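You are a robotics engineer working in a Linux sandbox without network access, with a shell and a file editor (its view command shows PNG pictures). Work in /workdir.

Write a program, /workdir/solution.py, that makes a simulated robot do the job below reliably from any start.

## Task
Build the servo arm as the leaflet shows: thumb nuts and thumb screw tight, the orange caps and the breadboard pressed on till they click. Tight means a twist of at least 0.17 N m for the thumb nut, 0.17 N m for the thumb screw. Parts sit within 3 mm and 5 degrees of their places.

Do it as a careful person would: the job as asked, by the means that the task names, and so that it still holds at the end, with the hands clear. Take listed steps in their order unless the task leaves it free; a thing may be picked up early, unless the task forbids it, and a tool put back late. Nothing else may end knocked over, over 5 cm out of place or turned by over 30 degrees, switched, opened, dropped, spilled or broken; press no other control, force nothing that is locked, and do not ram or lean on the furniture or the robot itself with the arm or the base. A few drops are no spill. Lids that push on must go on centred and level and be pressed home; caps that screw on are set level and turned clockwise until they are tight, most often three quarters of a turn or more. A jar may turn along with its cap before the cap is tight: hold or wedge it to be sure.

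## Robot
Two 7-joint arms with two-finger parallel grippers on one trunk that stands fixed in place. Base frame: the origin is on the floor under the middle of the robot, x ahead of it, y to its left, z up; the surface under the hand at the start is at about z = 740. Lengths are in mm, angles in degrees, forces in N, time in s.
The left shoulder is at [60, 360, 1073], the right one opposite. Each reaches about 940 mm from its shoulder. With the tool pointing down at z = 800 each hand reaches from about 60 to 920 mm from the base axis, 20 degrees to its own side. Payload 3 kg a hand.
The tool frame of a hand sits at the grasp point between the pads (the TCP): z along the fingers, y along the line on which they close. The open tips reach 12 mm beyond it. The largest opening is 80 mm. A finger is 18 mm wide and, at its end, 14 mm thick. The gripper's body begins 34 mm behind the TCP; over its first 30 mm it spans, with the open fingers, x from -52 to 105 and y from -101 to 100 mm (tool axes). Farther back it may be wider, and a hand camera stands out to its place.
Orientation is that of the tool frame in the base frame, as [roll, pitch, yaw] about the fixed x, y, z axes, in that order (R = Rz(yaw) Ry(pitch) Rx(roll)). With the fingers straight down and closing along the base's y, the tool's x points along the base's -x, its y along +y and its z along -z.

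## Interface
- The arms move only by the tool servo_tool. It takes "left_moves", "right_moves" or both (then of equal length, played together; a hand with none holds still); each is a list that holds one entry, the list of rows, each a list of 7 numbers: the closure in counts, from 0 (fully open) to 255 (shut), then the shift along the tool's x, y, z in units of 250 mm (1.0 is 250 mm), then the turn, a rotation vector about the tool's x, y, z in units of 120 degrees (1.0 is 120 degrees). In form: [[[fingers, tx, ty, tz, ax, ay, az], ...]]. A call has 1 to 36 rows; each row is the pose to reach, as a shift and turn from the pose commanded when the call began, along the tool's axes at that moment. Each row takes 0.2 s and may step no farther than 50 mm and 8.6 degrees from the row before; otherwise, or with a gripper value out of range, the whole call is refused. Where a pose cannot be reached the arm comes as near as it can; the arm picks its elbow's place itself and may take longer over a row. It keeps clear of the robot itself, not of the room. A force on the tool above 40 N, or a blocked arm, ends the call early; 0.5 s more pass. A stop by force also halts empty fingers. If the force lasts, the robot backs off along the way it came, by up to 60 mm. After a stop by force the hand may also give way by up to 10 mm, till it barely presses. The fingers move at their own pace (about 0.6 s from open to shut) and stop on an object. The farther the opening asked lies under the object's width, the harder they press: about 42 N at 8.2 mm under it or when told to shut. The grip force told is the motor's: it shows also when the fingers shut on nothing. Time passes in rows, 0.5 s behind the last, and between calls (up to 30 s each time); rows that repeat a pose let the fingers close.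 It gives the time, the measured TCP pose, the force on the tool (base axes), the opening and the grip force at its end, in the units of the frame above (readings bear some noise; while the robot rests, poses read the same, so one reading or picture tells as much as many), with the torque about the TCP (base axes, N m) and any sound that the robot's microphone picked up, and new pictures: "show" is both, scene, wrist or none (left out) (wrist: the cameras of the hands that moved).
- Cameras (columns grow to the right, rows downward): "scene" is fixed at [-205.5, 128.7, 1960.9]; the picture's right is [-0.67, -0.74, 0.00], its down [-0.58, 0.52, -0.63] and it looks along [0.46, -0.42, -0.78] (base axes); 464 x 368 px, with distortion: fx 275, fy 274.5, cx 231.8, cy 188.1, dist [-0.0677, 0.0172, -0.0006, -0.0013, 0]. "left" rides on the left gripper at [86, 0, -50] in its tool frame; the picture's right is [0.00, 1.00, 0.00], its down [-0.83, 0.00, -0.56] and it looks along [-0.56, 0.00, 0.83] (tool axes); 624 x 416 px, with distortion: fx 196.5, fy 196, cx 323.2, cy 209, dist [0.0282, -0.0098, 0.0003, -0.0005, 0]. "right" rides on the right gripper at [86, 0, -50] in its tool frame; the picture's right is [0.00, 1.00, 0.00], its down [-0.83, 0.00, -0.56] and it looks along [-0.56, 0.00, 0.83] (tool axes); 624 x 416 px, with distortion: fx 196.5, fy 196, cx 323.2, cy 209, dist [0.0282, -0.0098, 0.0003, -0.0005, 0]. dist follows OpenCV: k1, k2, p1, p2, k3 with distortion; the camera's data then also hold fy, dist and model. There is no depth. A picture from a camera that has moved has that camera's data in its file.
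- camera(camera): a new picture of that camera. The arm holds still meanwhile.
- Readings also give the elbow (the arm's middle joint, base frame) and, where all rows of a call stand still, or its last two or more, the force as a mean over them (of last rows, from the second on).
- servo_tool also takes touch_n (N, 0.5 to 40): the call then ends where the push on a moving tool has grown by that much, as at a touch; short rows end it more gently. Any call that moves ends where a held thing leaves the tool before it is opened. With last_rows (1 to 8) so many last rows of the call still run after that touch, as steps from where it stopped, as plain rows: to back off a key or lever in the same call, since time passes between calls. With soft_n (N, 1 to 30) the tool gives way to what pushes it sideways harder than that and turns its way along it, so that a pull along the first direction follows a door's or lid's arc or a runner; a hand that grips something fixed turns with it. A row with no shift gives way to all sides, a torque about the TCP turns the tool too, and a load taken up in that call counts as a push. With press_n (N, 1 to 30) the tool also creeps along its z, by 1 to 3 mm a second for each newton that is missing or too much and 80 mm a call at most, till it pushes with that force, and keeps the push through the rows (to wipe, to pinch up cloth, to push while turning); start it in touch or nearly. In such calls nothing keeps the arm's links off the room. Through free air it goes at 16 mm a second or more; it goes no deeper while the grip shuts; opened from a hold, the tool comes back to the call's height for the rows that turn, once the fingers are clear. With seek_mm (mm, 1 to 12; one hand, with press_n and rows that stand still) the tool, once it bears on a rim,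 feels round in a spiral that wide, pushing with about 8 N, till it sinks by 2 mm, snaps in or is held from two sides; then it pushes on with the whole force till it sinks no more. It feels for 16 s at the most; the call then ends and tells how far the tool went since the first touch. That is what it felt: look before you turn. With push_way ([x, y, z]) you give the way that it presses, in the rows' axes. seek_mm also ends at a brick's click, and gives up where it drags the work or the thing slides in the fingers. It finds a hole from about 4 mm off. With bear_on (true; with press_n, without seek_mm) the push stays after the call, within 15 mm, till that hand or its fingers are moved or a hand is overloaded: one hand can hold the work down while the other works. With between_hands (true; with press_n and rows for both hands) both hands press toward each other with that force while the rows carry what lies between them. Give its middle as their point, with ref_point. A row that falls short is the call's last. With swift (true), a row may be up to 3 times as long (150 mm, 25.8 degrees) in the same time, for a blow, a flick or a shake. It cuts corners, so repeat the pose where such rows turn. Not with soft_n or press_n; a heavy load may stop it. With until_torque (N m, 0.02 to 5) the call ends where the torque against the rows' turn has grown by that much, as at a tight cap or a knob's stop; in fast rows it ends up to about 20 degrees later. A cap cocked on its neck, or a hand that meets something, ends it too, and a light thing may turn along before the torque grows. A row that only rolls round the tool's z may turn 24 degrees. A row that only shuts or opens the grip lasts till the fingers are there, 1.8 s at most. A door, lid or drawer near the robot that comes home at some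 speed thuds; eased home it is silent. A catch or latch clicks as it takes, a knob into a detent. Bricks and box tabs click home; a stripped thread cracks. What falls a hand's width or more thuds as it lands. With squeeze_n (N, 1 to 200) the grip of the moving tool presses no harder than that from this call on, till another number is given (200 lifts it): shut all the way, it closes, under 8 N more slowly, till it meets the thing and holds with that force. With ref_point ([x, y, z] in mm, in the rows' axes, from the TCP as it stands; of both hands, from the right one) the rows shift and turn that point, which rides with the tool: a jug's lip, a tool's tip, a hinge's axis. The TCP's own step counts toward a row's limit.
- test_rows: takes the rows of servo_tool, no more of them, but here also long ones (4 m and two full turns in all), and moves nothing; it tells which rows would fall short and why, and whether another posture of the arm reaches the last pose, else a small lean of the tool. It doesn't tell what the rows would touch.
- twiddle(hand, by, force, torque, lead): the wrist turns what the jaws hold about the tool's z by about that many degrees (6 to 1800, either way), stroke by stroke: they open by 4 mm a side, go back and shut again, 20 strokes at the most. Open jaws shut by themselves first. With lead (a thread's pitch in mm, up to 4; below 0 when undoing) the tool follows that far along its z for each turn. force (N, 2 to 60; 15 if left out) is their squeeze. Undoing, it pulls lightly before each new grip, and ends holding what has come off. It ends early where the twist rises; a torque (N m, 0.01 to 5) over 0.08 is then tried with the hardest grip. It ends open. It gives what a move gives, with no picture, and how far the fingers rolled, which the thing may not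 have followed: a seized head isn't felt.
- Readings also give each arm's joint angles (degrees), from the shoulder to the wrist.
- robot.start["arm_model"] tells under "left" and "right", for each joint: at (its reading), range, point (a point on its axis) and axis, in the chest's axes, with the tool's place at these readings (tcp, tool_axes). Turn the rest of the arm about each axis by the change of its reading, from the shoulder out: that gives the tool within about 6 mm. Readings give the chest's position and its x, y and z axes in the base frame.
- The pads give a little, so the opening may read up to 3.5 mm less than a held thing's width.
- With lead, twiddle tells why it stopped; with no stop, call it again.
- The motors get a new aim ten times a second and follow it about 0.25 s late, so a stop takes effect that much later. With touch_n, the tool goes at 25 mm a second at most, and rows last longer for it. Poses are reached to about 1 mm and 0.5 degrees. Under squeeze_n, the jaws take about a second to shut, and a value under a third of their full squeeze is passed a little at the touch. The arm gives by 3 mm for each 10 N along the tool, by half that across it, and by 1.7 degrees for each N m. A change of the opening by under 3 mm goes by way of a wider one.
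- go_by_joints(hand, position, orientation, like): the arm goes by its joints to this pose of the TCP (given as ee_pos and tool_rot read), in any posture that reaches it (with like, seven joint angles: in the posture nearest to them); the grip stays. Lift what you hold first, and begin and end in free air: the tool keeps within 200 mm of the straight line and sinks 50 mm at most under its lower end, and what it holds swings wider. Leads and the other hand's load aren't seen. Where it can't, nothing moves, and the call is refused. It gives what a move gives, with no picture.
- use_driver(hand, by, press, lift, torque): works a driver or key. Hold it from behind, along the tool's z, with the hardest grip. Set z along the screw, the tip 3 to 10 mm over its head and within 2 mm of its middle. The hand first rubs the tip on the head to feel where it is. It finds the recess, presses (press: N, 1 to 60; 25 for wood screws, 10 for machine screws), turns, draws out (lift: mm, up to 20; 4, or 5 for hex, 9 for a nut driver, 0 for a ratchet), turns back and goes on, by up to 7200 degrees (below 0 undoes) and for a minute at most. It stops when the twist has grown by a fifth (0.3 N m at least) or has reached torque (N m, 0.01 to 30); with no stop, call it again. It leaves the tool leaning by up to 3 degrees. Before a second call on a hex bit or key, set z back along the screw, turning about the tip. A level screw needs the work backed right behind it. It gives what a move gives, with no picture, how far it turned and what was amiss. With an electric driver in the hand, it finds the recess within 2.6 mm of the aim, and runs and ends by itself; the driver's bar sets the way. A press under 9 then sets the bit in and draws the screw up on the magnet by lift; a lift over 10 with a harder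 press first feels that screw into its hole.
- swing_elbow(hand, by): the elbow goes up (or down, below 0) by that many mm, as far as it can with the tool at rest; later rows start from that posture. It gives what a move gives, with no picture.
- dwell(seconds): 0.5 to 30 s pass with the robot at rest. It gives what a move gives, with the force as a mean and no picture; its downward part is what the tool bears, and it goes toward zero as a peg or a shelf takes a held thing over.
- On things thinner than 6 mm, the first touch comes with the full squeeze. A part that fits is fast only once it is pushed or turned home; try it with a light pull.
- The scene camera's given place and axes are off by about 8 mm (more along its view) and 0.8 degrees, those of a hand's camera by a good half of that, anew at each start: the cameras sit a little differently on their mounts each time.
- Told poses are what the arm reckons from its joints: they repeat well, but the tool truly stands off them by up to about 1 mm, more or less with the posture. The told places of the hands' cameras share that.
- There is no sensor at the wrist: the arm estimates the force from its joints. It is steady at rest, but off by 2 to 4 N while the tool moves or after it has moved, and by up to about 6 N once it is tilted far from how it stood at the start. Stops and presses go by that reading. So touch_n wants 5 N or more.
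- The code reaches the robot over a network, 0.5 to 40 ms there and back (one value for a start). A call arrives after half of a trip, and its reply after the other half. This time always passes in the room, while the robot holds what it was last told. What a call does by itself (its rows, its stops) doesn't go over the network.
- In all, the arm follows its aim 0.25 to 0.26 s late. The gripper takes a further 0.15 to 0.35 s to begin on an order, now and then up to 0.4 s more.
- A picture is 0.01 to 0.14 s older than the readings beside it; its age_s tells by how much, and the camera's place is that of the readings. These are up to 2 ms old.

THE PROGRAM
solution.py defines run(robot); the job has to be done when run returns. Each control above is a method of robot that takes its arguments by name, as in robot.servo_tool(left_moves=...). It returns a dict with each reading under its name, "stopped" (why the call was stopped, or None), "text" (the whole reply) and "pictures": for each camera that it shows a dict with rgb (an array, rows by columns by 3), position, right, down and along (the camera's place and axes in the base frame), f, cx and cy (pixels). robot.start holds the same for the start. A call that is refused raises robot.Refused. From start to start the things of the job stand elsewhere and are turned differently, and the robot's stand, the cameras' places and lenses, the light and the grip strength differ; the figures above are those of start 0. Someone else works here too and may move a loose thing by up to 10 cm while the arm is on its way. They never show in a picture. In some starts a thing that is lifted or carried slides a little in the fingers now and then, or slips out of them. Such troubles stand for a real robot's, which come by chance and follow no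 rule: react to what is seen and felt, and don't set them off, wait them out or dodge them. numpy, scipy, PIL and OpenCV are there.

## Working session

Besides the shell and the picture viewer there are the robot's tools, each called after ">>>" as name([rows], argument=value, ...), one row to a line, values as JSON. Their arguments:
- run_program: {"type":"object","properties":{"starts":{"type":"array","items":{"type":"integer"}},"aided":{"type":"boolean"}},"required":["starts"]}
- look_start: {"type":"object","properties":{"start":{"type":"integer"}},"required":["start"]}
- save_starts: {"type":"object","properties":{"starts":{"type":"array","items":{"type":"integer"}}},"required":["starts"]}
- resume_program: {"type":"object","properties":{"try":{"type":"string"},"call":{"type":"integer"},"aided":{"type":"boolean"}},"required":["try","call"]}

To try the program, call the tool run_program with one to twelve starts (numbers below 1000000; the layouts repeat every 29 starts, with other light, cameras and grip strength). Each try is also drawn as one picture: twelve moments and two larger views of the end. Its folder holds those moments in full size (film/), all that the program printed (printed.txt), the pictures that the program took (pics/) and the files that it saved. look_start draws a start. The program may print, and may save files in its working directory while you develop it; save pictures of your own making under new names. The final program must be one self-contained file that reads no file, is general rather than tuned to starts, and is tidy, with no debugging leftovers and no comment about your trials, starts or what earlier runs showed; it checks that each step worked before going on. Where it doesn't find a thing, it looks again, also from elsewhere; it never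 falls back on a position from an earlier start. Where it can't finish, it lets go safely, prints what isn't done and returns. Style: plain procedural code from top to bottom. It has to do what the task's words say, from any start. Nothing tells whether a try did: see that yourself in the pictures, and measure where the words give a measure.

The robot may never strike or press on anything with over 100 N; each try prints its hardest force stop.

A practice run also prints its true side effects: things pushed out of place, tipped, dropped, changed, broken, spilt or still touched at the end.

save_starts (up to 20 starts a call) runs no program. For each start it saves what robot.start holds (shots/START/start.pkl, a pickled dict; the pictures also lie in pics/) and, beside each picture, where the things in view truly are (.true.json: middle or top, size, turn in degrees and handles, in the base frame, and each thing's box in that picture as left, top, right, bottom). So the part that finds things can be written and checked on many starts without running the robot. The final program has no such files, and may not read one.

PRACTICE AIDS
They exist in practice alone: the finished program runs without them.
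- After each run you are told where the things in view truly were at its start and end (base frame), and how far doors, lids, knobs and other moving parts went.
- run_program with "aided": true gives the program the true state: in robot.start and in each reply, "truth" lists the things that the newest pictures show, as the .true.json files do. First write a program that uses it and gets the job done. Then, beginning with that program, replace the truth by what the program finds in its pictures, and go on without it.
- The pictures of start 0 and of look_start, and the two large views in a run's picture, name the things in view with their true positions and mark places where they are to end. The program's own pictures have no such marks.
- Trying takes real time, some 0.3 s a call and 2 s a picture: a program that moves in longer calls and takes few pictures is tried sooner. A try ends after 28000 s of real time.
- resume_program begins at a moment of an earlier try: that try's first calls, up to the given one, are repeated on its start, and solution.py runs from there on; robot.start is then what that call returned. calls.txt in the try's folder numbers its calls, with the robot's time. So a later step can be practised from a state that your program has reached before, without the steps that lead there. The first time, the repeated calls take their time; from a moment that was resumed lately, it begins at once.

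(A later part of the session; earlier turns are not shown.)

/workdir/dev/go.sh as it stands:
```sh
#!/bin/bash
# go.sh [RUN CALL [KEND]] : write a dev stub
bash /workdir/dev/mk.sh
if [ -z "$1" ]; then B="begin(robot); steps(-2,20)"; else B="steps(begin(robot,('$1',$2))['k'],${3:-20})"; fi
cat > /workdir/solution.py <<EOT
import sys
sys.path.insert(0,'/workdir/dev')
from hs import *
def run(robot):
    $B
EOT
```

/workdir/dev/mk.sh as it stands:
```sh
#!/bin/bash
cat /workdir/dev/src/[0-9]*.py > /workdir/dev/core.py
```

```bash
cd /workdir && cat dev/src/70_work.py
```

```text
# ------------------------------------------------------------------ taking and giving

def shut(hand):
    closure[hand] = 255
    servo(hand, [hand_pose(hand)] * 4)


def holds(hand, part):
    return -5 < reading[hand + '_gripper_width'] - GRASPS[part['kind']][4] < 2


def pick(part, hand, grip):
    """Looks at a part from just above it and takes hold of it."""
    take_over(hand)
    closure[hand] = 0
    travel(hand, raised(part['pose'] @ inv(grip), 50))
    look(hand, part)
    if (part['seen'] or 0) < 0.45:
        return False
    target = part['pose'] @ inv(grip)
    closure[hand] = counts(opening_for(part))
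    move(hand, raised(target, 28), step=8, rest=2)
    if move(hand, raised(target, 3), step=5, touch_n=10):
        settle(hand, target, 0.4)
        shut(hand)
        if holds(hand, part):
            held = inv(hand_pose(hand)) @ part['pose']
            held[1, 3] = grip[1, 3]
            part.update(state='held', hand=hand, grip=held)
            return True
    set_fingers(hand, opening_for(part))
    move(hand, raised(hand_pose(hand), 50), step=15)
    return False


def let_go(part, state):
    """Opens the hand that holds a part and lifts it clear."""
    hand = part['hand']
    part.update(state=state, pose=hand_pose(hand) @ part['grip'])
    set_fingers(hand, opening_for(part))
    move(hand, raised(hand_pose(hand), 40), step=8)


def set_down(part, goal):
    hand = part['hand']
    travel(hand, raised(goal @ inv(part['grip']), 22))
    move(hand, raised(goal @ inv(part['grip']), -0.5), step=3, rest=1, touch_n=8)
    let_go(part, 'loose')
    part['pose'] = goal
    look(hand, part)


def bring_base_near():
    """Slides the bare base toward the robot, as far as there is room, so that both hands reach its middle."""
    base = built['base']
    for _ in range(3):
        others = standing_points([part for part in parts if part is not base])
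        x, y, z = carry(inv(base['pose']), others).T
        room = (-y - 52)[(abs(x) < 170) & (y < 0)].min(initial=99)
        by = min(base['pose'][0, 3] - 766, room - 3, 30)
        if by < 2.5:
            return
        goal = base['pose'] @ pose(np.clip(base['pose'][1, 3] + 20, -12, 12), -by)
        choice = best_carry(base, goal)
        if not choice:
            return
        _, hand, grip, _ = choice
        if pick(base, hand, grip):
            settle(hand, goal @ inv(base['grip']), 0.5)
            let_go(base, 'built')
            base['pose'] = goal
            look(hand, base)


def make_room(first):
    """Sets aside the loose parts that the hands could hardly get at once the steps from `first` on are under way."""
    for last in range(first + 1, len(STEPS)):
        *coming, final = outlook(STEPS[first:last + 1])
        for part in loose(final['kind']):
            later = standing_points([other for other in parts if other is not part] + coming)
            direct = best_carry(part, final['pose'], points=later)
            choice = (not direct or direct[0] > 12) and best_stopover(part, final['pose'], coming)
            if choice and pick(part, *choice[1:3]):
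                set_down(part, choice[3])


# ------------------------------------------------------------------ fitting

def twist(part, by, rate, **options):
    """Turns the hand on a nut or screw clockwise along its thread, once the fingers have shut or opened."""
    start = hand_pose(part['hand'])
    turns = np.linspace(0, by, int(np.ceil(abs(by) / rate)) + 1)
    servo(part['hand'], [start @ pose(z=-PITCH[part['kind']] * turn / 360, yaw=-turn) for turn in turns], **options)


def thread_catches(part, sweep):
    """Gives a nut or screw its first turn and tries it with a light pull; if it gives, turns it back."""
    hand = part['hand']
    twist(part, sweep, 16)
    low = hand_pose(hand)[2, 3]
    move(hand, raised(hand_pose(hand), 5), step=2.6, rest=1)
    if hand_pose(hand)[2, 3] < low + 1.5:
        return True
    twist(part, -sweep, 16)
    return False


def twist_rises(part, by, rate, torque):
    """Turns a nut or screw with a fresh grip, and goes back open. Tells whether the twist grew by `torque`."""
    hand = part['hand']
    start = yaw_of(hand_pose(hand))
    closure[hand] = 255
    twist(part, by, rate, until_torque=torque)
    rose = 'torque' in (reading['stopped'] or '')
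    closure[hand] = counts(opening_for(part))
    twist(part, wrap(yaw_of(hand_pose(hand)) - start + 130) - 130, 24)
    return rose


def tighten(part, place, sweep):
    """Runs a caught nut or screw down and on, till the fingers slip over it at their hardest grip."""
    kind, hand = part['kind'], part['hand']
    closure[hand] = counts(opening_for(part))
    twist(part, -sweep, 24)
    settle(hand, place)
    needed = 360 * THREAD[kind] / PITCH[kind] + 90
    for turned in np.arange(sweep, 2 * needed, sweep):
        twist_rises(part, sweep, 24, 0.45)
        if turned > needed and twist_rises(part, 40, 4, 0.12):
            return
    let_go(part, 'built')
    raise Trouble('the ' + kind + ' does not get tight')


def clicked():
    return [sound for sound in sounds if sound in ('snap', 'click', 'pop')][-1:] in (['snap'], ['click'])


def height_over(part, goal):
    return (hand_pose(part['hand']) @ part['grip'] - goal)[2, 3]


def sink_to(part, goal, level, **options):
    hand = part['hand']
    move(hand, raised(hand_pose(hand), level - height_over(part, goal)), **options)


def gets_past(part, goal, edge, below):
    """Eases a part past an edge at some height. While it bears on that, it tries beside, and then feels round."""
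    hand = part['hand']
    for x, y in PECKS:
        if x or y:
            beside = goal @ pose(x, y, edge + 2) @ inv(part['grip'])
            servo(hand, [raised(goal, edge - 2) @ inv(part['grip']), beside, beside])
        sink_to(part, goal, edge - 3, step=1.7, rest=1)
        if height_over(part, goal) < below:
            return True
    servo(hand, [hand_pose(hand)] * 2, press_n=8, seek_mm=3)
    return height_over(part, goal) < below


def slides_down(part, goal, edge):
    """Lowers a part from its mouth at `edge` to its place, to its thread or to where it has to be pressed."""
    kind = part['kind']
    floor = THREAD.get(kind, 0)
    for _ in range(3):
        if not gets_past(part, goal, edge, max(edge - 1.7, floor + 1.5)):
            return False
        if kind in PRESSED:
            return True
        sink_to(part, goal, floor - (1.8 if floor else 0.6), step=5, rest=1, touch_n=8)
        edge = height_over(part, goal)
        if edge < floor + 1.5:
            return True
    return False


def snaps_on(part, goal):
    for push in (8, 13, 18, 24):
        sink_to(part, goal, -3 - push / 1.6, step=1.5, touch_n=push)
        if clicked():
            return True
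    return False


def insert(part, step, spin):
    """Lines a held part up over its place and slides, presses or screws it on."""
    kind, hand, host, slide = part['kind'], part['hand'], built[step['host']], step['slide']
    if kind in THREAD:
        yaw, sweep = best_stroke(hand, part, seat(step, host))
        spin = yaw + yaw_of(part['grip']) - yaw_of(seat(step, host))

    def aim(height):
        return seat(step, host) @ pose(z=height, yaw=spin) @ inv(part['grip'])

    travel(hand, aim(slide + 30))
    look(hand, built['base'], host, part)
    sounds.clear()
    for _ in range(3):
        move(hand, aim(slide + 8), step=8)
        look(hand, built['base'], host, part)
        settle(hand, aim(slide + 2))
        goal = aim(0) @ part['grip']
        if slides_down(part, goal, slide):
            if kind in THREAD and thread_catches(part, sweep):
                tighten(part, pose(*goal[:3, 3] + (0, 0, GRASPS[kind][2] + TIP + 0.5), yaw), sweep)
                return True
            if kind not in THREAD and (kind not in PRESSED or snaps_on(part, goal)):
                return True
        sink_to(part, goal, slide + 6, step=8)
    return False


def seen_in_place(part):
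    """Looks whether a part that was let go is where it should be; in doubt, once more from another side."""
    hand = part['hand']
    for shift in (None, pose(-12, 0, 12, 20)):
        if shift is not None:
            move(hand, hand_pose(hand) @ shift)
        look(hand, built['base'], part['host'], part)
        if (part['seen'] or 0) > 0.25:
            return True
    return False


def try_step(step):
    """Brings a step one carry nearer to its end, and tells whether it is done."""
    kind, host = step['kind'], built[step['host']]
    if not loose(kind):
        search_mat(kind)
    options = [(best_carry(part, seat(step, host)), part) for part in loose(kind)]
    direct, part = min(options, key=lambda option: option[0][0] if option[0] else np.inf)
    choice = direct or best_stopover(part, seat(step, host))
    if not choice:
        raise Trouble('cannot get at the ' + kind)
    _, hand, grip, goal = choice
    if not pick(part, hand, grip):
        search_mat(kind)
        return False
    origin = part['pose']
    if not direct or not insert(part, step, yaw_of(goal) - yaw_of(seat(step, host))):
        set_down(part, origin if direct else goal)
        return False
    let_go(part, 'built')
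    part.update(host=host, pose=seat(step, host))
    if not seen_in_place(part):
        forget(part)
        return False
    built[kind] = part
    return True


def carry_out(step):
    for _ in range(8):
        try:
            if step['kind'] == 'boom':
                make_room(STEPS.index(step))
            if try_step(step):
                return
        except Dropped:
            search_mat(step['kind'])
    raise Trouble('cannot get the ' + step['kind'] + ' to its place')


def pinch(hand, place, width):
    """Closes the fingers to a width at a pose, which centres what lies between them."""
    closure[hand] = counts(width + 30)
    move(hand, raised(place, 35), step=10, rest=1)
    if move(hand, raised(place, 2), step=5, touch_n=10):
        settle(hand, place, 0.25)
        for opening in (width + 10, width + 4, width, width + 12):
            set_fingers(hand, opening)
    move(hand, raised(hand_pose(hand), 35), step=10)


def true_up():
    """Pinches the boom into line with the base, and the claw shut, where they have swung."""
    base, boom, claw = built['base'], built['boom'], (built['right claw finger'], built['left claw finger'])
    _, hand, turn = min((strain(hand, boom['pose'] @ pose(10, 0, 10, turn), 60, standing_points(parts)), hand, turn)
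                        for hand in HANDS for turn in (0, 180))
    take_over(hand)
    for _ in range(6):
        closure[hand] = 0
        travel(hand, boom['pose'] @ pose(90, 0, 75, turn))
        look(hand, base, boom, *claw)
        line = inv(base['pose']) @ boom['pose']
        if abs(carry(line, np.array([88, 0, 0]))[1]) > 1.6:
            pinch(hand, base['pose'] @ pose(line[0, 3] + 10, 0, line[2, 3] + TIP - 2, turn), 40)
        elif max(abs(wrap(yaw_of(finger['pose']) - yaw_of(boom['pose']))) for finger in claw) > 2:
            pinch(hand, boom['pose'] @ pose(127, 0, 10 + TIP, turn), 17.5)
        else:
            return
    raise Trouble('cannot line up the boom and the claw')
```

```bash
cd /workdir && cat dev/src/10_head.py dev/src/20_kit.py dev/src/25_move.py
```

```text
"""Builds the servo arm from the kit on the mat, in the order of its leaflet.

Lengths are in mm and angles in degrees; a pose is a 4 x 4 matrix. A part's frame lies in the
middle of its underside, with x along its length. A hand's frame is its tool frame turned over:
z points away from the finger tips, y is the line on which they close, the camera is on the -x side.
Pixels are complex numbers (column + 1j * row). Parts are found and measured by fitting the edges
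of their models to the pictures of the hand cameras.
"""
import itertools
import re

import cv2
import numpy as np
from numpy.linalg import inv, norm
from scipy.spatial import KDTree
from scipy.spatial.transform import Rotation


class Trouble(Exception):
    """The job cannot go on."""


class Dropped(Exception):
    """A part has left the fingers."""


# ------------------------------------------------------------------ poses

def pose(x=0, y=0, z=0, yaw=0, pitch=0, roll=0):
    matrix = np.eye(4)
    matrix[:3, :3] = Rotation.from_euler('xyz', [roll, pitch, yaw], degrees=True).as_matrix()
    matrix[:3, 3] = x, y, z
    return matrix


def nudge(vector):
    """The pose given by a shift and a rotation vector."""
    matrix = pose(*vector[:3])
    matrix[:3, :3] = Rotation.from_rotvec(vector[3:], degrees=True).as_matrix()
    return matrix


def as_vector(matrix):
    return np.r_[matrix[:3, 3], Rotation.from_matrix(matrix[:3, :3]).as_rotvec(degrees=True)]


def carry(matrix, points):
    return points @ matrix[:3, :3].T + matrix[:3, 3]


def raised(matrix, by):
    return pose(z=by) @ matrix


def yaw_of(matrix):
    return np.degrees(np.arctan2(matrix[1, 0], matrix[0, 0]))


def wrap(angle, period=360):
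    return (angle + period / 2) % period - period / 2


def grid(*axes):
    return np.array(list(itertools.product(*axes)), float)


def span(half, step):
    count = int(round(half / step))
    return np.arange(-count, count + 1) * step


# ------------------------------------------------------------------ the kit

def ring(radius, x=0, y=0):
    angles = np.arange(28) * np.pi / 14
    return np.c_[x + radius * np.cos(angles), y + radius * np.sin(angles)]


def oblong(length, width, x=0, y=0, back=0, front=0):
    """A rectangle whose corners at -x and +x are rounded by `back` and `front`."""
    corners = []
    for k, (sx, sy, radius) in enumerate(((1, 1, front), (-1, 1, back), (-1, -1, back), (1, -1, front))):
        angles = np.radians(90 * k + np.linspace(0, 90, 7 if radius else 1))
        corners.append(np.c_[x + sx * (length / 2 - radius) + radius * np.cos(angles),
                             y + sy * (width / 2 - radius) + radius * np.sin(angles)])
    return np.vstack(corners)


def gear(teeth, root, tip, x, y, phase=0):
    corners = []
    for k, (radius, side) in itertools.product(range(teeth), ((root, -1), (tip, -0.6), (tip, 0.6), (root, 1))):
        angle = np.radians(phase + k * 360 / teeth) + side / radius
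        corners.append((x + radius * np.cos(angle), y + radius * np.sin(angle)))
    return np.array(corners)


def prism(outline, low, high, shows='', holes=()):
    """An upright solid. `shows` names its edges that a camera sees: top, bottom, sides."""
    outline = np.array(outline, float)
    hull = cv2.convexHull(outline.astype(np.float32))[:, 0].astype(float)
    normals = (np.roll(hull, -1, 0) - hull)[:, ::-1] * [1, -1]
    normals /= norm(normals, axis=1, keepdims=True)
    faces = np.vstack([np.c_[normals, np.zeros(len(hull)), -(normals * hull).sum(1)],
                       [0, 0, 1, -high], [0, 0, -1, low]])
    return dict(outline=outline, low=low, high=high, shows=shows, holes=holes, faces=faces)


def pin(radius, x, y, low, high):
    """A round pin with a chamfered tip."""
    return [prism(ring(radius, x, y), low, high - 1, 's'), prism(ring(radius - 1.05, x, y), high - 1, high, 't')]


def plate(thickness):
    return [prism(oblong(108, 36, back=5, front=5), 0, thickness, 'tb',
                  [ring(3.5, 42), ring(3.5, -42), oblong(41, 21)])]


def claw_finger(side):
    arm = [(-21.7, -7.65), (9.65, -10.8), (30.1, 3.95), (45.4, 7.3), (45.45, 11.85), (26.95, 11.95), (7.5, 0.4),
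           (-21.7, 6.35)]
    tab = [(-17.5, -4.8), (1.7, -8.3), (1.7, 0.45), (-17.5, 4.25)]
    return [prism(gear(20, 10.76, 13.04, -34.4, 1.15 * side, -4.5 * side), 0, 6, 't', [ring(3.3, -34.4, 1.15 * side)]),
            prism((np.array(arm) * [1, side])[::side], 0, 6, 't'),
            prism((np.array(tab) * [1, side])[::side], 6, 14, 't')]


SHAPES = {
    'base': [prism(oblong(329.6, 103.9, back=6, front=40), 0, 8.85, 'tb'), *pin(5, -125, 0, 9, 58),
             *pin(3, -62, 0, 9, 53), *pin(3, 22, 0, 9, 53), prism(ring(4, 112), 9, 25, 's')],
    'boom': [prism(oblong(173.2, 43.9, back=7.5, front=3), 0, 5, 'tb',
                   [ring(2.6, -68.5), oblong(24, 13, 31, -6)]
                   + [ring(2.5, x - 68.5, y) for x, y in grid((-8, 8), (-8, 8))]
                   + [ring(1.55, x, y) for x, y in grid(np.arange(-40.5, 8, 16), (-14, 14))]),
             prism(oblong(6, 42, 83.5), 5, 12.4, 'tbs'),
             prism(ring(4.65, 53.5, 12), 5, 12, 't'), *pin(3, 53.5, 12, 12, 30.5),
             prism(ring(4.65, 53.5, -12), 5, 12, 't'), *pin(3, 53.5, -12, 12, 30.5)],
    'clamp': plate(8),
    'mount': plate(5),
    'counterweight': [prism(ring(27.35), 1, 19.1, 'tbs'), prism(ring(26), 19.1, 20, '', [ring(6.4)])],
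    'breadboard': [prism(oblong(46.9, 34.9), 9.1, 16.8, 'tbs'), prism(oblong(46.9, 34.9), 0, 9.1),
                   prism(oblong(19.5, 7, -7.7), 16.8, 19.8, 't'), prism(ring(3.3, 15, 9), 16.8, 29, 'ts')],
    'pan servo': [prism(oblong(39.5, 19.7), 0, 35.7, 'tbs'),
                  prism(oblong(54, 18), 26, 28.4, 't', [ring(1.9, x, y) for x, y in grid((-24, 24), (-5, 5))]),
                  prism(oblong(8, 8, 10), 36.7, 44, 'ts', [ring(2.1, 10)])],
    'right claw finger': claw_finger(1),
    'left claw finger': claw_finger(-1),
    'cover': [prism(oblong(24, 46, back=5, front=5), 0, 4, 'tb', [ring(3.5, 0, 12), ring(3.5, 0, -12)])],
    'horn': [prism(ring(16), 7.3, 11.7, 'tbs', [ring(2.7)]), prism(ring(7), 0, 7.3),
             *(prism(ring(1.1, x, y), 11.7, 17, 'ts') for x, y in grid((-8, 8), (-8, 8)))],
    'claw servo': [prism(oblong(22.5, 11.8), 0, 21.7, 'tbs'), prism(oblong(32, 11.4), 16.4, 18.4, 't'),
                   prism(gear(10, 4.5, 6.5, 5.5, 0), 22.7, 29.5, 't'), prism(ring(1.95, 5.5), 29.5, 30.3, 't')],
    'thumb screw': [prism(ring(12.3), 21, 31, 'tbs'), prism(ring(7), 16, 21), prism(ring(2), 0, 16)],
    'thumb nut': [prism(ring(12.25), 5, 14, 'tbs', [ring(3.1)]), prism(ring(7), 0, 5)],
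    'glide post': [prism(ring(8), 0, 52, 'tbs'), prism(ring(7), 52, 53)],
    'cap': [prism(ring(7), 0.6, 10.5, 'tbs'), prism(ring(5.5), 10.5, 13)],
    'sleeve': [prism(ring(7.8), 0.2, 23.85, 'tbs', [ring(3.4)])],
}


def walk(outline, step):
    """Evenly spaced points of an outline, and its direction there."""
    corners = np.vstack([outline, outline[:1]])
    sides = np.diff(corners, axis=0)
    run = np.r_[0, np.cumsum(norm(sides, axis=1))]
    count = max(8, int(run[-1] / step))
    at = (np.arange(count) + 0.5) * run[-1] / count
    k = np.searchsorted(run, at) - 1
    ways = sides[k] / np.diff(run)[k, None]
    return corners[k] + ways * (at - run[k])[:, None], ways


def edge_table(shape):
    """Rows of point, direction, the normals of the two faces that meet there, and the prism's number."""
    rows = []
    for k, solid in enumerate(shape):
        low, high, shows = solid['low'], solid['high'], solid['shows']
        loops = [(hole, high, 1) for hole in solid['holes']]
        loops += [(solid['outline'], z, up) for letter, z, up in (('t', high, 1), ('b', low, -1)) if letter in shows]
        for outline, z, up in loops:
            for (x, y), (dx, dy) in zip(*walk(outline, 1.3)):
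                rows.append([x, y, z, dx, dy, 0, dy, -dx, 0, 0, 0, up, k])
        if 's' in shows:
            sides = np.roll(solid['outline'], -1, 0) - solid['outline']
            for (x, y), (ax, ay), (bx, by) in zip(solid['outline'], np.roll(sides, 1, 0), sides):
                for z in np.arange(low + 0.9, high, 1.8):
                    rows.append([x, y, z, 0, 0, 1, ay, -ax, 0, by, -bx, 0, k])
    return np.array(rows)


def top_points(shape):
    """Points all over a shape's upper faces: what a hand from above could meet."""
    points = []
    for solid in shape:
        inner = grid(span(170, 8), span(56, 8), [solid['high']])
        inside = (inner @ solid['faces'][:-2, :3].T + solid['faces'][:-2, 3]).max(1) < 0
        rim = walk(solid['outline'], 3)[0]
        points += [inner[inside], np.c_[rim, np.full(len(rim), solid['high'])]]
    return np.vstack(points)


def hand_shape(width):
    """What of a hand stands in its camera's view."""
    fingers = [prism(oblong(20, thick, 0, side * (width + thick) / 2), low, high)
               for side in (-1, 1) for thick, low, high in ((15, -10, 7), (28, 7, 34))]
    return fingers + [prism(oblong(48, 206), 31, 90)]


EDGES = {kind: edge_table(shape) for kind, shape in SHAPES.items()}
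TOPS = {kind: top_points(shape) for kind, shape in SHAPES.items()}

# The edges of an open finger's pad that stand out in its camera's view, in the hand's frame.
PAD_EDGES = np.array([[(8.8, 41, 5.9), (8.8, 48.4, 5.9)], [(8.8, 48.4, 6), (-8.8, 48.4, 6)],
                      [(-8.8, 49.4, 6), (-8.8, 49.4, -9)], [(-8.8, 49, -9.1), (-8.8, 41, -9.1)]])
# Turns that leave a part as it was; 0 stands for any.
SYMMETRY = {'mount': 180, 'clamp': 180, 'cover': 180, 'horn': 90, 'counterweight': 0, 'thumb screw': 0,
            'thumb nut': 0, 'glide post': 0, 'cap': 0, 'sleeve': 0}
# Parts that come on rests or in a holder, and how far that lifts them.
PROPPED = {'mount': 8, 'clamp': 8, 'boom': 8, 'cover': 8, 'thumb screw': 2}

# Grasps, as x, y and height of the finger tips on the part, the hand's turn on it (None: any), and the width.
GRASPS = {
    'base': (22, 0, 25, None, 6),
    'counterweight': (0, 0, 9, None, 56),
    'sleeve': (0, 0, 10, None, 16),
    'glide post': (0, 0, 32, None, 16),
    'mount': (0, 0, 1.4, 0, 36),
    'pan servo': (0, 0, 27.2, 0, 19.7),
    'clamp': (0, 0, 2.6, 0, 36),
    'thumb nut': (0, 0, 5, None, 24.5),
    'horn': (0, 0, 4, None, 32),
    'boom': (-15, 0, -3, 0, 44),
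    'thumb screw': (0, 0, 23, None, 24.6),
    'claw servo': (-7.5, 0, 17.4, 0, 11.8),
    'right claw finger': (-5, -2.7, 8.5, -10.7, 8.7),
    'left claw finger': (-5, 2.7, 8.5, 10.7, 8.7),
    'cover': (0, 0, 0.7, 0, 46),
    'cap': (0, 0, 6.3, None, 14),
    'breadboard': (0, 0, 5, 0, 35),
}
# The leaflet: each part, the part that guides it, its place on that one, and how far it slides down to get there.
STEPS = [dict(zip(('kind', 'host', 'place', 'slide'), row)) for row in (
    ('counterweight', 'base', (-125, 0, 9), 49),
    ('counterweight', 'base', (-125, 0, 29), 29),
    ('sleeve', 'base', (-62, 0, 9), 44),
    ('sleeve', 'base', (22, 0, 9), 44),
    ('glide post', 'base', (112, 0, 9), 19),
    ('mount', 'base', (-20, 0, 33), 20),
    ('pan servo', 'mount', (0, 0, -21), 26),
    ('clamp', 'base', (-20, 0, 38), 15),
    ('thumb nut', 'base', (-62, 0, 46), 7),
    ('thumb nut', 'base', (22, 0, 46), 7),
    ('horn', 'clamp', (10, 0, 12.3), 5.7),
    ('boom', 'horn', (68.5, 0, 11.7), 5.3),
    ('thumb screw', 'boom', (-68.5, 0, -11), 16),
    ('claw servo', 'boom', (31, -6, -11.4), 16.4),
    ('right claw finger', 'boom', (87.9, -13.15, 12), 18.5),
    ('left claw finger', 'boom', (87.9, 13.15, 12), 18.5),
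    ('cover', 'boom', (53.5, 0, 18), 12.5),
    ('cap', 'boom', (53.5, -12, 22), 8.5),
    ('cap', 'boom', (53.5, 12, 22), 8.5),
    ('breadboard', 'base', (-125, 0, 49), 9),
)]

# Threaded parts: how far above its place each meets its thread, and the thread's pitch.
THREAD = {'thumb nut': 6, 'thumb screw': 4.5}
PITCH = {'thumb nut': 1, 'thumb screw': 0.7}
PRESSED = ('cap', 'breadboard')
# Where to try, in a part's own frame, when it bears on an edge.
PECKS = ((0, 0), (1.3, 0), (-1.3, 0), (0, 1.3), (0, -1.3), (1.1, 1.1), (-1.1, -1.1), (1.1, -1.1), (-1.1, 1.1))
# Parts that can swing once they are on: the pivot, and how far they are likely to go.
SWINGS = {'boom': (-68.5, 0, 0.7), 'right claw finger': (-34.4, 1.15, 3), 'left claw finger': (-34.4, -1.15, 3)}

# ------------------------------------------------------------------ the robot

HANDS = ('left', 'right')
SIDE = {'left': 1, 'right': -1}
FLIP = np.diag([-1.0, 1, -1, 1])
TIP = 12

machine = None
reading = None                     # the robot's latest reply
closure = {'left': 0, 'right': 0}  # what each gripper was last told
mounts = {}                        # each camera's pose on its hand
parts = []                         # each with its kind, pose and state: loose, held or built
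built = {}                         # the part of each kind that went on last
sounds = []                        # what the microphone has picked up
mat = {}                           # the mat's height, the outline of the kit on it, and the rests


def hand_pose(hand):
    roll, pitch, yaw = reading[hand + '_tool_rot']
    return pose(*reading[hand + '_ee_pos'], yaw, pitch, roll) @ FLIP


def shoulder_to_wrist(hand, place):
    return place[:3, 3] + 207 * place[:3, 2] - (60, 360 * SIDE[hand], 1073)


def wrist_turn(hand, place):
    """How far the last joint stands from the middle of its range."""
    x, y, _ = shoulder_to_wrist(hand, place)
    return wrap(yaw_of(place) - np.degrees(np.arctan2(y, x)) + 45 * SIDE[hand])


def reach_to_spare(hand, place):
    wrist = shoulder_to_wrist(hand, place)
    along = wrist @ place[:3, 2]
    return 719 - np.hypot(along, np.sqrt(wrist @ wrist - along ** 2) - 88)


def servo(hand, places, **options):
    """Takes a hand through a list of poses, one row each."""
    global reading
    back = inv(hand_pose(hand) @ FLIP)
    rows = [[closure[hand], *(as_vector(back @ place @ FLIP) / np.repeat([250, 120], 3)).tolist()] for place in places]
    reading = machine.servo_tool(**{hand + '_moves': [rows]}, **options)
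    sounds.extend(re.findall(r'\w+', ' '.join(re.findall(r'heard: (.*)', reading['text']))))
    load = held_by(hand)
    if load and closure[hand] == 255 and reading[hand + '_gripper_width'] < 0.5 * GRASPS[load['kind']][4]:
        forget(load)
        raise Dropped
    return not reading['stopped']


def move(hand, target, step=40, rest=0, **options):
    """Moves a hand straight to a pose, `step` mm a row, turning the way that its wrist can."""
    start = hand_pose(hand)
    turn = wrap(yaw_of(target) - yaw_of(start))
    turn += 360 * round((wrist_turn(hand, target) - wrist_turn(hand, start) - turn) / 360)
    first, last = (as_vector(pose(yaw=-yaw_of(place)) @ place) for place in (start, target))
    lean = last[3:] - first[3:]
    shift = target[:3, 3] - start[:3, 3]
    count = int(max(norm(shift) / step, np.hypot(turn, norm(lean)) / 8)) + 1
    places = [pose(*start[:3, 3] + share * shift, yaw_of(start) + share * turn)
              @ nudge(np.r_[0, 0, 0, first[3:] + share * lean]) for share in np.arange(1, count + 1) / count]
    places += [target] * rest
    return all(servo(hand, places[k:k + 20], **options) for k in range(0, len(places), 20))


def settle(hand, target, within=0.35):
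    """Moves to a pose and works off what the joints' friction leaves."""
    move(hand, target, step=10, rest=1)
    for _ in range(4):
        error = as_vector(inv(hand_pose(hand)) @ target)
        if norm(error[:2]) < within and abs(error[2]) < 0.8 and norm(error[3:]) < 0.6:
            break
        servo(hand, [hand_pose(hand) @ nudge(0.7 * error)])


def counts(width):
    return round(255 * (1 - width / 80))


def set_fingers(hand, width):
    closure[hand] = counts(width)
    servo(hand, [hand_pose(hand)] * 3)


def held_by(hand):
    return next((part for part in parts if part['state'] == 'held' and part['hand'] == hand), None)


def forget(part):
    parts[:] = [other for other in parts if other is not part]


def loose(kind):
    return [part for part in parts if part['kind'] == kind and part['state'] == 'loose']


def standing_points(things):
    return np.vstack([carry(part['pose'], TOPS[part['kind']]) for part in things if part['state'] != 'held']
                     + [mat['rests']])


def travel(hand, target):
    """Goes to a pose over the top of everything on the mat."""
    load = held_by(hand)
    hang = max(TIP, -load['grip'][2, 3]) if load else TIP
    start = hand_pose(hand)
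    height = max(standing_points(parts)[:, 2].max() + hang + 14, start[2, 3] - 40, target[2, 3])
    if height > start[2, 3] + 2:
        move(hand, raised(start, height - start[2, 3]), step=20)
    move(hand, raised(target, height - target[2, 3]), step=30 if load else 45)
    if height > target[2, 3] + 2:
        move(hand, target, step=20)


def park(hand):
    """Takes a hand up and to its own side, out of the other's way."""
    if SIDE[hand] * hand_pose(hand)[1, 3] < 400 or hand_pose(hand)[2, 3] < mat['height'] + 150:
        travel(hand, pose(560, 430 * SIDE[hand], mat['height'] + 190))


def take_over(hand):
    park(HANDS[hand == 'left'])
```

```bash
cd /workdir && cat dev/src/80_run.py dev/hs.py dev/sm.py
```

```text
def run(robot):
    global machine, reading
    machine, reading = robot, robot.start
    pending = list(STEPS)
    try:
        survey()
        bring_base_near()
        while pending:
            carry_out(pending[0])
            pending.pop(0)
        true_up()
        print('The servo arm is built.')
    except (Trouble, robot.Refused) as trouble:
        print('Stopped:', trouble)
        print('Not fitted:', ', '.join(step['kind'] for step in pending) or 'nothing')
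    for hand in HANDS:
        park(hand)
"""dev harness: logging, overlays, checkpoints"""
import sys,os,time,glob; sys.path.insert(0,'/workdir/dev')
from dv import *
LAST=[0]; LOG=None; NCALL=[0]; NLOOK=[0]; TRUTH={}; VERB=[1]
def log(*a):
    print(*a,file=LOG,flush=True)
def f1(v): return '['+' '.join(f'{x:.1f}' for x in v)+']'
def f2(v): return '['+' '.join(f'{x:.2f}' for x in v)+']'
class Wrap:
    def __init__(s,r): s.r=r; s.start=r.start; s.Refused=r.Refused
    def __getattr__(s,n):
        f=getattr(s.r,n)
        def g(**k):
            NCALL[0]+=1; r=f(**k); LAST[0]=r
            for t in r.get('truth') or []: TRUTH.setdefault(t['name'],[]).append(t)
            extra=[l for l in r['text'].split('\n') if not l.startswith(('time','left_','right_','chest','truth')) and 'joints allow a turn' not in l]
            if extra and n!='camera': log('    !',NCALL[0],n,' | '.join(extra).replace('the force on the tool changed by as much as was asked; the commanded pose now lies on the row\'s line, as far along as the tool got','TOUCH')[:500])
            return r
        return g
_servo=C.servo
def servo(hand,places,**o):
    t0=time.time(); ld=held_by(hand)
    try: ok=_servo(hand,places,**o)
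    except C.Dropped: log('  DROPPED',ld['kind'],NCALL[0],'hand at',f1(hand_pose(hand)[:3,3]),'rows',len(places),'to',f1(places[-1][:3,3]),'t',C.reading['time']); raise
    r=C.reading; e=hand_pose(hand)[:3,3]-places[-1][:3,3]; a=as_vector(inv(places[-1])@hand_pose(hand))[3:]
    if 'show' not in o: log(f"  {NCALL[0]} {sys._getframe(2).f_code.co_name[:9]:9s} {hand[0]} n{len(places)} {f1(places[-1][:3,3])} y{yaw_of(places[-1]):.0f} e{f1(e)} {norm(a):.1f} F{f1(r[hand+'_ft_force'])} Tz{r[hand+'_torque'][2]:.2f} w{r[hand+'_gripper_width']}/{r[hand+'_finger_force']} t{r['time']:.0f} {time.time()-t0:.1f}s",o or '')
    return ok
C.servo=servo
_look=C.look
def look(hand,*sub,**k):
    b=C.built['base']; old={id(p):(p['grip'].copy() if p['state']=='held' else p['pose'].copy()) for p in C.parts}; mh=C.mat['height']
    pre=pickle.dumps((C.parts,C.built,C.mat,C.mounts,[[id(q) for q in C.parts].index(id(p)) for p in sub])); t0=time.time()
    pic=_look(hand,*sub,**k); NLOOK[0]+=1; o=[]
    for p in C.parts:
        if p.get('seen') is None: continue
        if p['state']=='held': o.append(f"HELD {p['kind']} {p['seen']:.2f} d{f1(as_vector(p['grip'])[:3]-as_vector(old[id(p)])[:3])} r{f1(as_vector(p['grip']@inv(old[id(p)]))[3:])}")
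        elif any(p is q for q in sub): o.append(f"SUB {p['kind']} {p['seen']:.2f} d{f1(as_vector(inv(old[id(p)])@p['pose'])[[0,1,5]])}")
        elif p['state']=='built': o.append(f"{p['kind'][:5]}:{p['seen']*100:.0f}")
        elif p['seen']<.4: o.append(f"?{p['kind'][:5]}:{p['seen']*100:.0f}")
    o+=truth_err([p for p in C.parts if p['state']=='held' or any(p is q for q in sub)])
    log(f"  LOOK {NCALL[0]} dz{C.mat['height']-mh:.2f} mat{C.mat['height']:.1f}",'; '.join(o),f'{time.time()-t0:.1f}s')
    os.makedirs('ov',exist_ok=True); pickle.dump((pre,LAST[0]['pictures'][hand],{k:v for k,v in C.reading.items() if k!='pictures'},hand,C.parts,pic['place']),open(f'ov/{NCALL[0]}.pkl','wb'))
    return pic
C.look=look
NAMES={'base':'arm base','mount':'servo mount','clamp':'servo clamp','cap':' cap','sleeve':'sleeve','horn':'horn','boom':'boom','cover':'cover'}
def truth_of(p,T=None):
    T=T if T is not None else (LAST[0].get('truth') or [])
    P=np.vstack([np.c_[q['outline'],np.full(len(q['outline']),z)] for q in SHAPES[p['kind']] for z in (q['low'],q['high'])]); c=carry(p['pose'],(P.min(0)+P.max(0))/2)
    c_=[t for t in T if NAMES.get(p['kind'],p['kind']) in t['name'] and 'centre' in t]
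    if not c_: return None
    t=min(c_,key=lambda t:norm(c-t['centre'])); per=SYMMETRY.get(p['kind'],360)
    return t,c-t['centre'],(wrap(yaw_of(p['pose'])-t.get('yaw',0),min(per,180)) if per else 0)
def truth_err(ps):
    o=[]
    for p in ps:
        r=truth_of(p)
        if r: o.append(f"T-{p['kind'][:5]}{f1(r[1])}{r[2]:.0f}"+(f" tilt{r[0]['tilt']}" if r[0].get('tilt') else ''))
    return o
def key(r): return f"{r['time']:.0f}_{r['left_ee_pos'][0]:.0f}_{r['right_ee_pos'][0]:.0f}"
def ckpt(tag,**extra):
    d=os.path.basename(os.getcwd())
    pickle.dump((tag,NCALL[0],C.parts,C.built,C.mat,(C.mounts,),C.closure,extra),open(f'/workdir/dev/ckpt/{d}_{NCALL[0]}.pkl','wb'))
    log(f'=== {tag} call {NCALL[0]} t {C.reading["time"]:.0f} real {time.time()-T0[0]:.0f}')
T0=[0]
def begin(robot,resume=None):
    global LOG
    LOG=open('log.txt','w'); C.machine=Wrap(robot); C.reading=robot.start; T0[0]=time.time()
    if resume:
        tag,NCALL[0],p,b,m,mo,cl,extra=pickle.load(open(f'/workdir/dev/ckpt/{resume[0]}_{resume[1]}.pkl','rb'))
        C.parts[:]=p; C.built.update(b); C.mat.update(m); C.mounts.update(mo[0]); C.closure.update(cl); return extra
def rel():
    b=C.built['base']['pose']; log('  REL base',f1(b[:3,3]),f'{yaw_of(b):.1f}','; '.join(f"{p['kind'][:6]} {f1(as_vector(inv(b)@p['pose'])[[0,1,2,5]])}" for p in C.parts if p['state']=='built' and p['kind']!='base'))
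def grab(k):
    step=STEPS[k]; host=C.built[step['host']]
    options = [(best_carry(part, seat(step, host)), part) for part in parts if part['kind'] == step['kind'] and part['state'] == 'loose']
    (_,hand,grip,goal),part=min(options,key=lambda o:o[0][0] if o[0] else np.inf); spin = yaw_of(goal) - yaw_of(seat(step, host))
    assert C.pick(part,hand,grip)
    def aim(h): return raised(seat(step, host) @ pose(0,0, 0, spin) @ inv(part['grip']), h)
    slide=step['slide']; C.travel(hand,aim(slide+30)); C.look(hand,C.built['base'],part); C.move(hand,aim(slide+8),step=8); C.look(hand,C.built['base'],part); C.settle(hand,aim(slide+2))
    return part,hand,aim,slide
def st(tag,hand,aim):
    r=C.reading; log(tag,NCALL[0],f2(as_vector(inv(aim(0))@hand_pose(hand))),'F',r[hand+'_ft_force'],'T',r[hand+'_torque'],'w',r[hand+'_gripper_width'],r[hand+'_finger_force'],'t',r['time'],f'real {time.time()-T0[0]:.0f}')

def alltruth():
    log('  TRUTH',' | '.join(f"{t['name'][-12:]} {t.get('centre')} y{t.get('yaw',0):.0f} t{t.get('tilt')}" for t in (v[-1] for v in TRUTH.values())))
_search=C.search_mat
def search_mat(kind):
    log('  SEARCH',kind,NCALL[0],'missing',missing_kinds()); ckpt('presearch',k=K[0]); old={id(p):p['pose'].copy() for p in C.parts}
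    try: _search(kind)
    finally:
        log('  FOUND',[(p['kind'],f1(p['pose'][:3,3]),round(yaw_of(p['pose'])),truth_err([p])) for p in C.parts if id(p) not in old],'missing',missing_kinds()); alltruth()
C.search_mat=search_mat
K=[0]
def steps(k0,k1,skip=()):
    import traceback
    try:
        if k0<-1: C.survey(); ckpt('survey',k=-1); log('  SURVEY',' '.join(truth_err(C.parts)))
        if k0<0: C.bring_base_near(); ckpt('base',k=0)
        for k in range(max(k0,0),k1):
            if k in skip: continue
            K[0]=k; C.carry_out(STEPS[k]); ckpt(STEPS[k]['kind'],k=k+1); rel()
        if k1==20: C.true_up(); rel()
        for h in HANDS: C.park(h)
        alltruth()
        log('DONE')
    except Exception: log('FAILED',traceback.format_exc()); print(traceback.format_exc())
"""sm.py RUNPREFIX : condensed summary of run logs"""
import sys,glob,re
for f in sorted(sum((glob.glob(f'/workdir/runs/{a}*/log.txt') for a in sys.argv[1:]),[])):
    L=open(f).read().split('\n'); last=0; steps=[]; ev=[]
    for l in L:
        m=re.match(r'=== (.*) call (\d+) t (\d+) real (\d+)',l)
        if m and m[1]!='presearch': steps.append(f"{m[1].split()[-1][:4]}{int(m[2])-last}"); last=int(m[2]); tt=m[3],m[4]
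        m=re.search(r'LOOK (\d+).*HELD ([a-z ]+) ([\d.]+) d\[(.*?)\] r\[(.*?)\]',l)
        if m:
            d=[float(x) for x in m[4].split()]; r=[float(x) for x in m[5].split()]
            if abs(d[2])>1.5 or max(map(abs,r))>3 or float(m[3])<.4: ev.append(f"slid@{m[1]} {m[2]} {m[3]} z{d[2]} r{max(r,key=abs)}")
        if 'DROPPED' in l or 'SEARCH' in l or 'FOUND' in l: ev.append(l.strip()[:150])
        if 'Trouble' in l and 'raise' not in l or 'Error' in l: ev.append(l.strip()[:150])
    print(f.split('/')[-2],'DONE' if 'DONE' in L else 'NOT DONE',' '.join(steps),tt if steps else '')
    for e in ev[:14]: print('    ',e)
```

```bash
cd /workdir && bash dev/go.sh && cat solution.py && nproc
```

```text
import sys
sys.path.insert(0,'/workdir/dev')
from hs import *
def run(robot):
    begin(robot); steps(-2,20)
2
```

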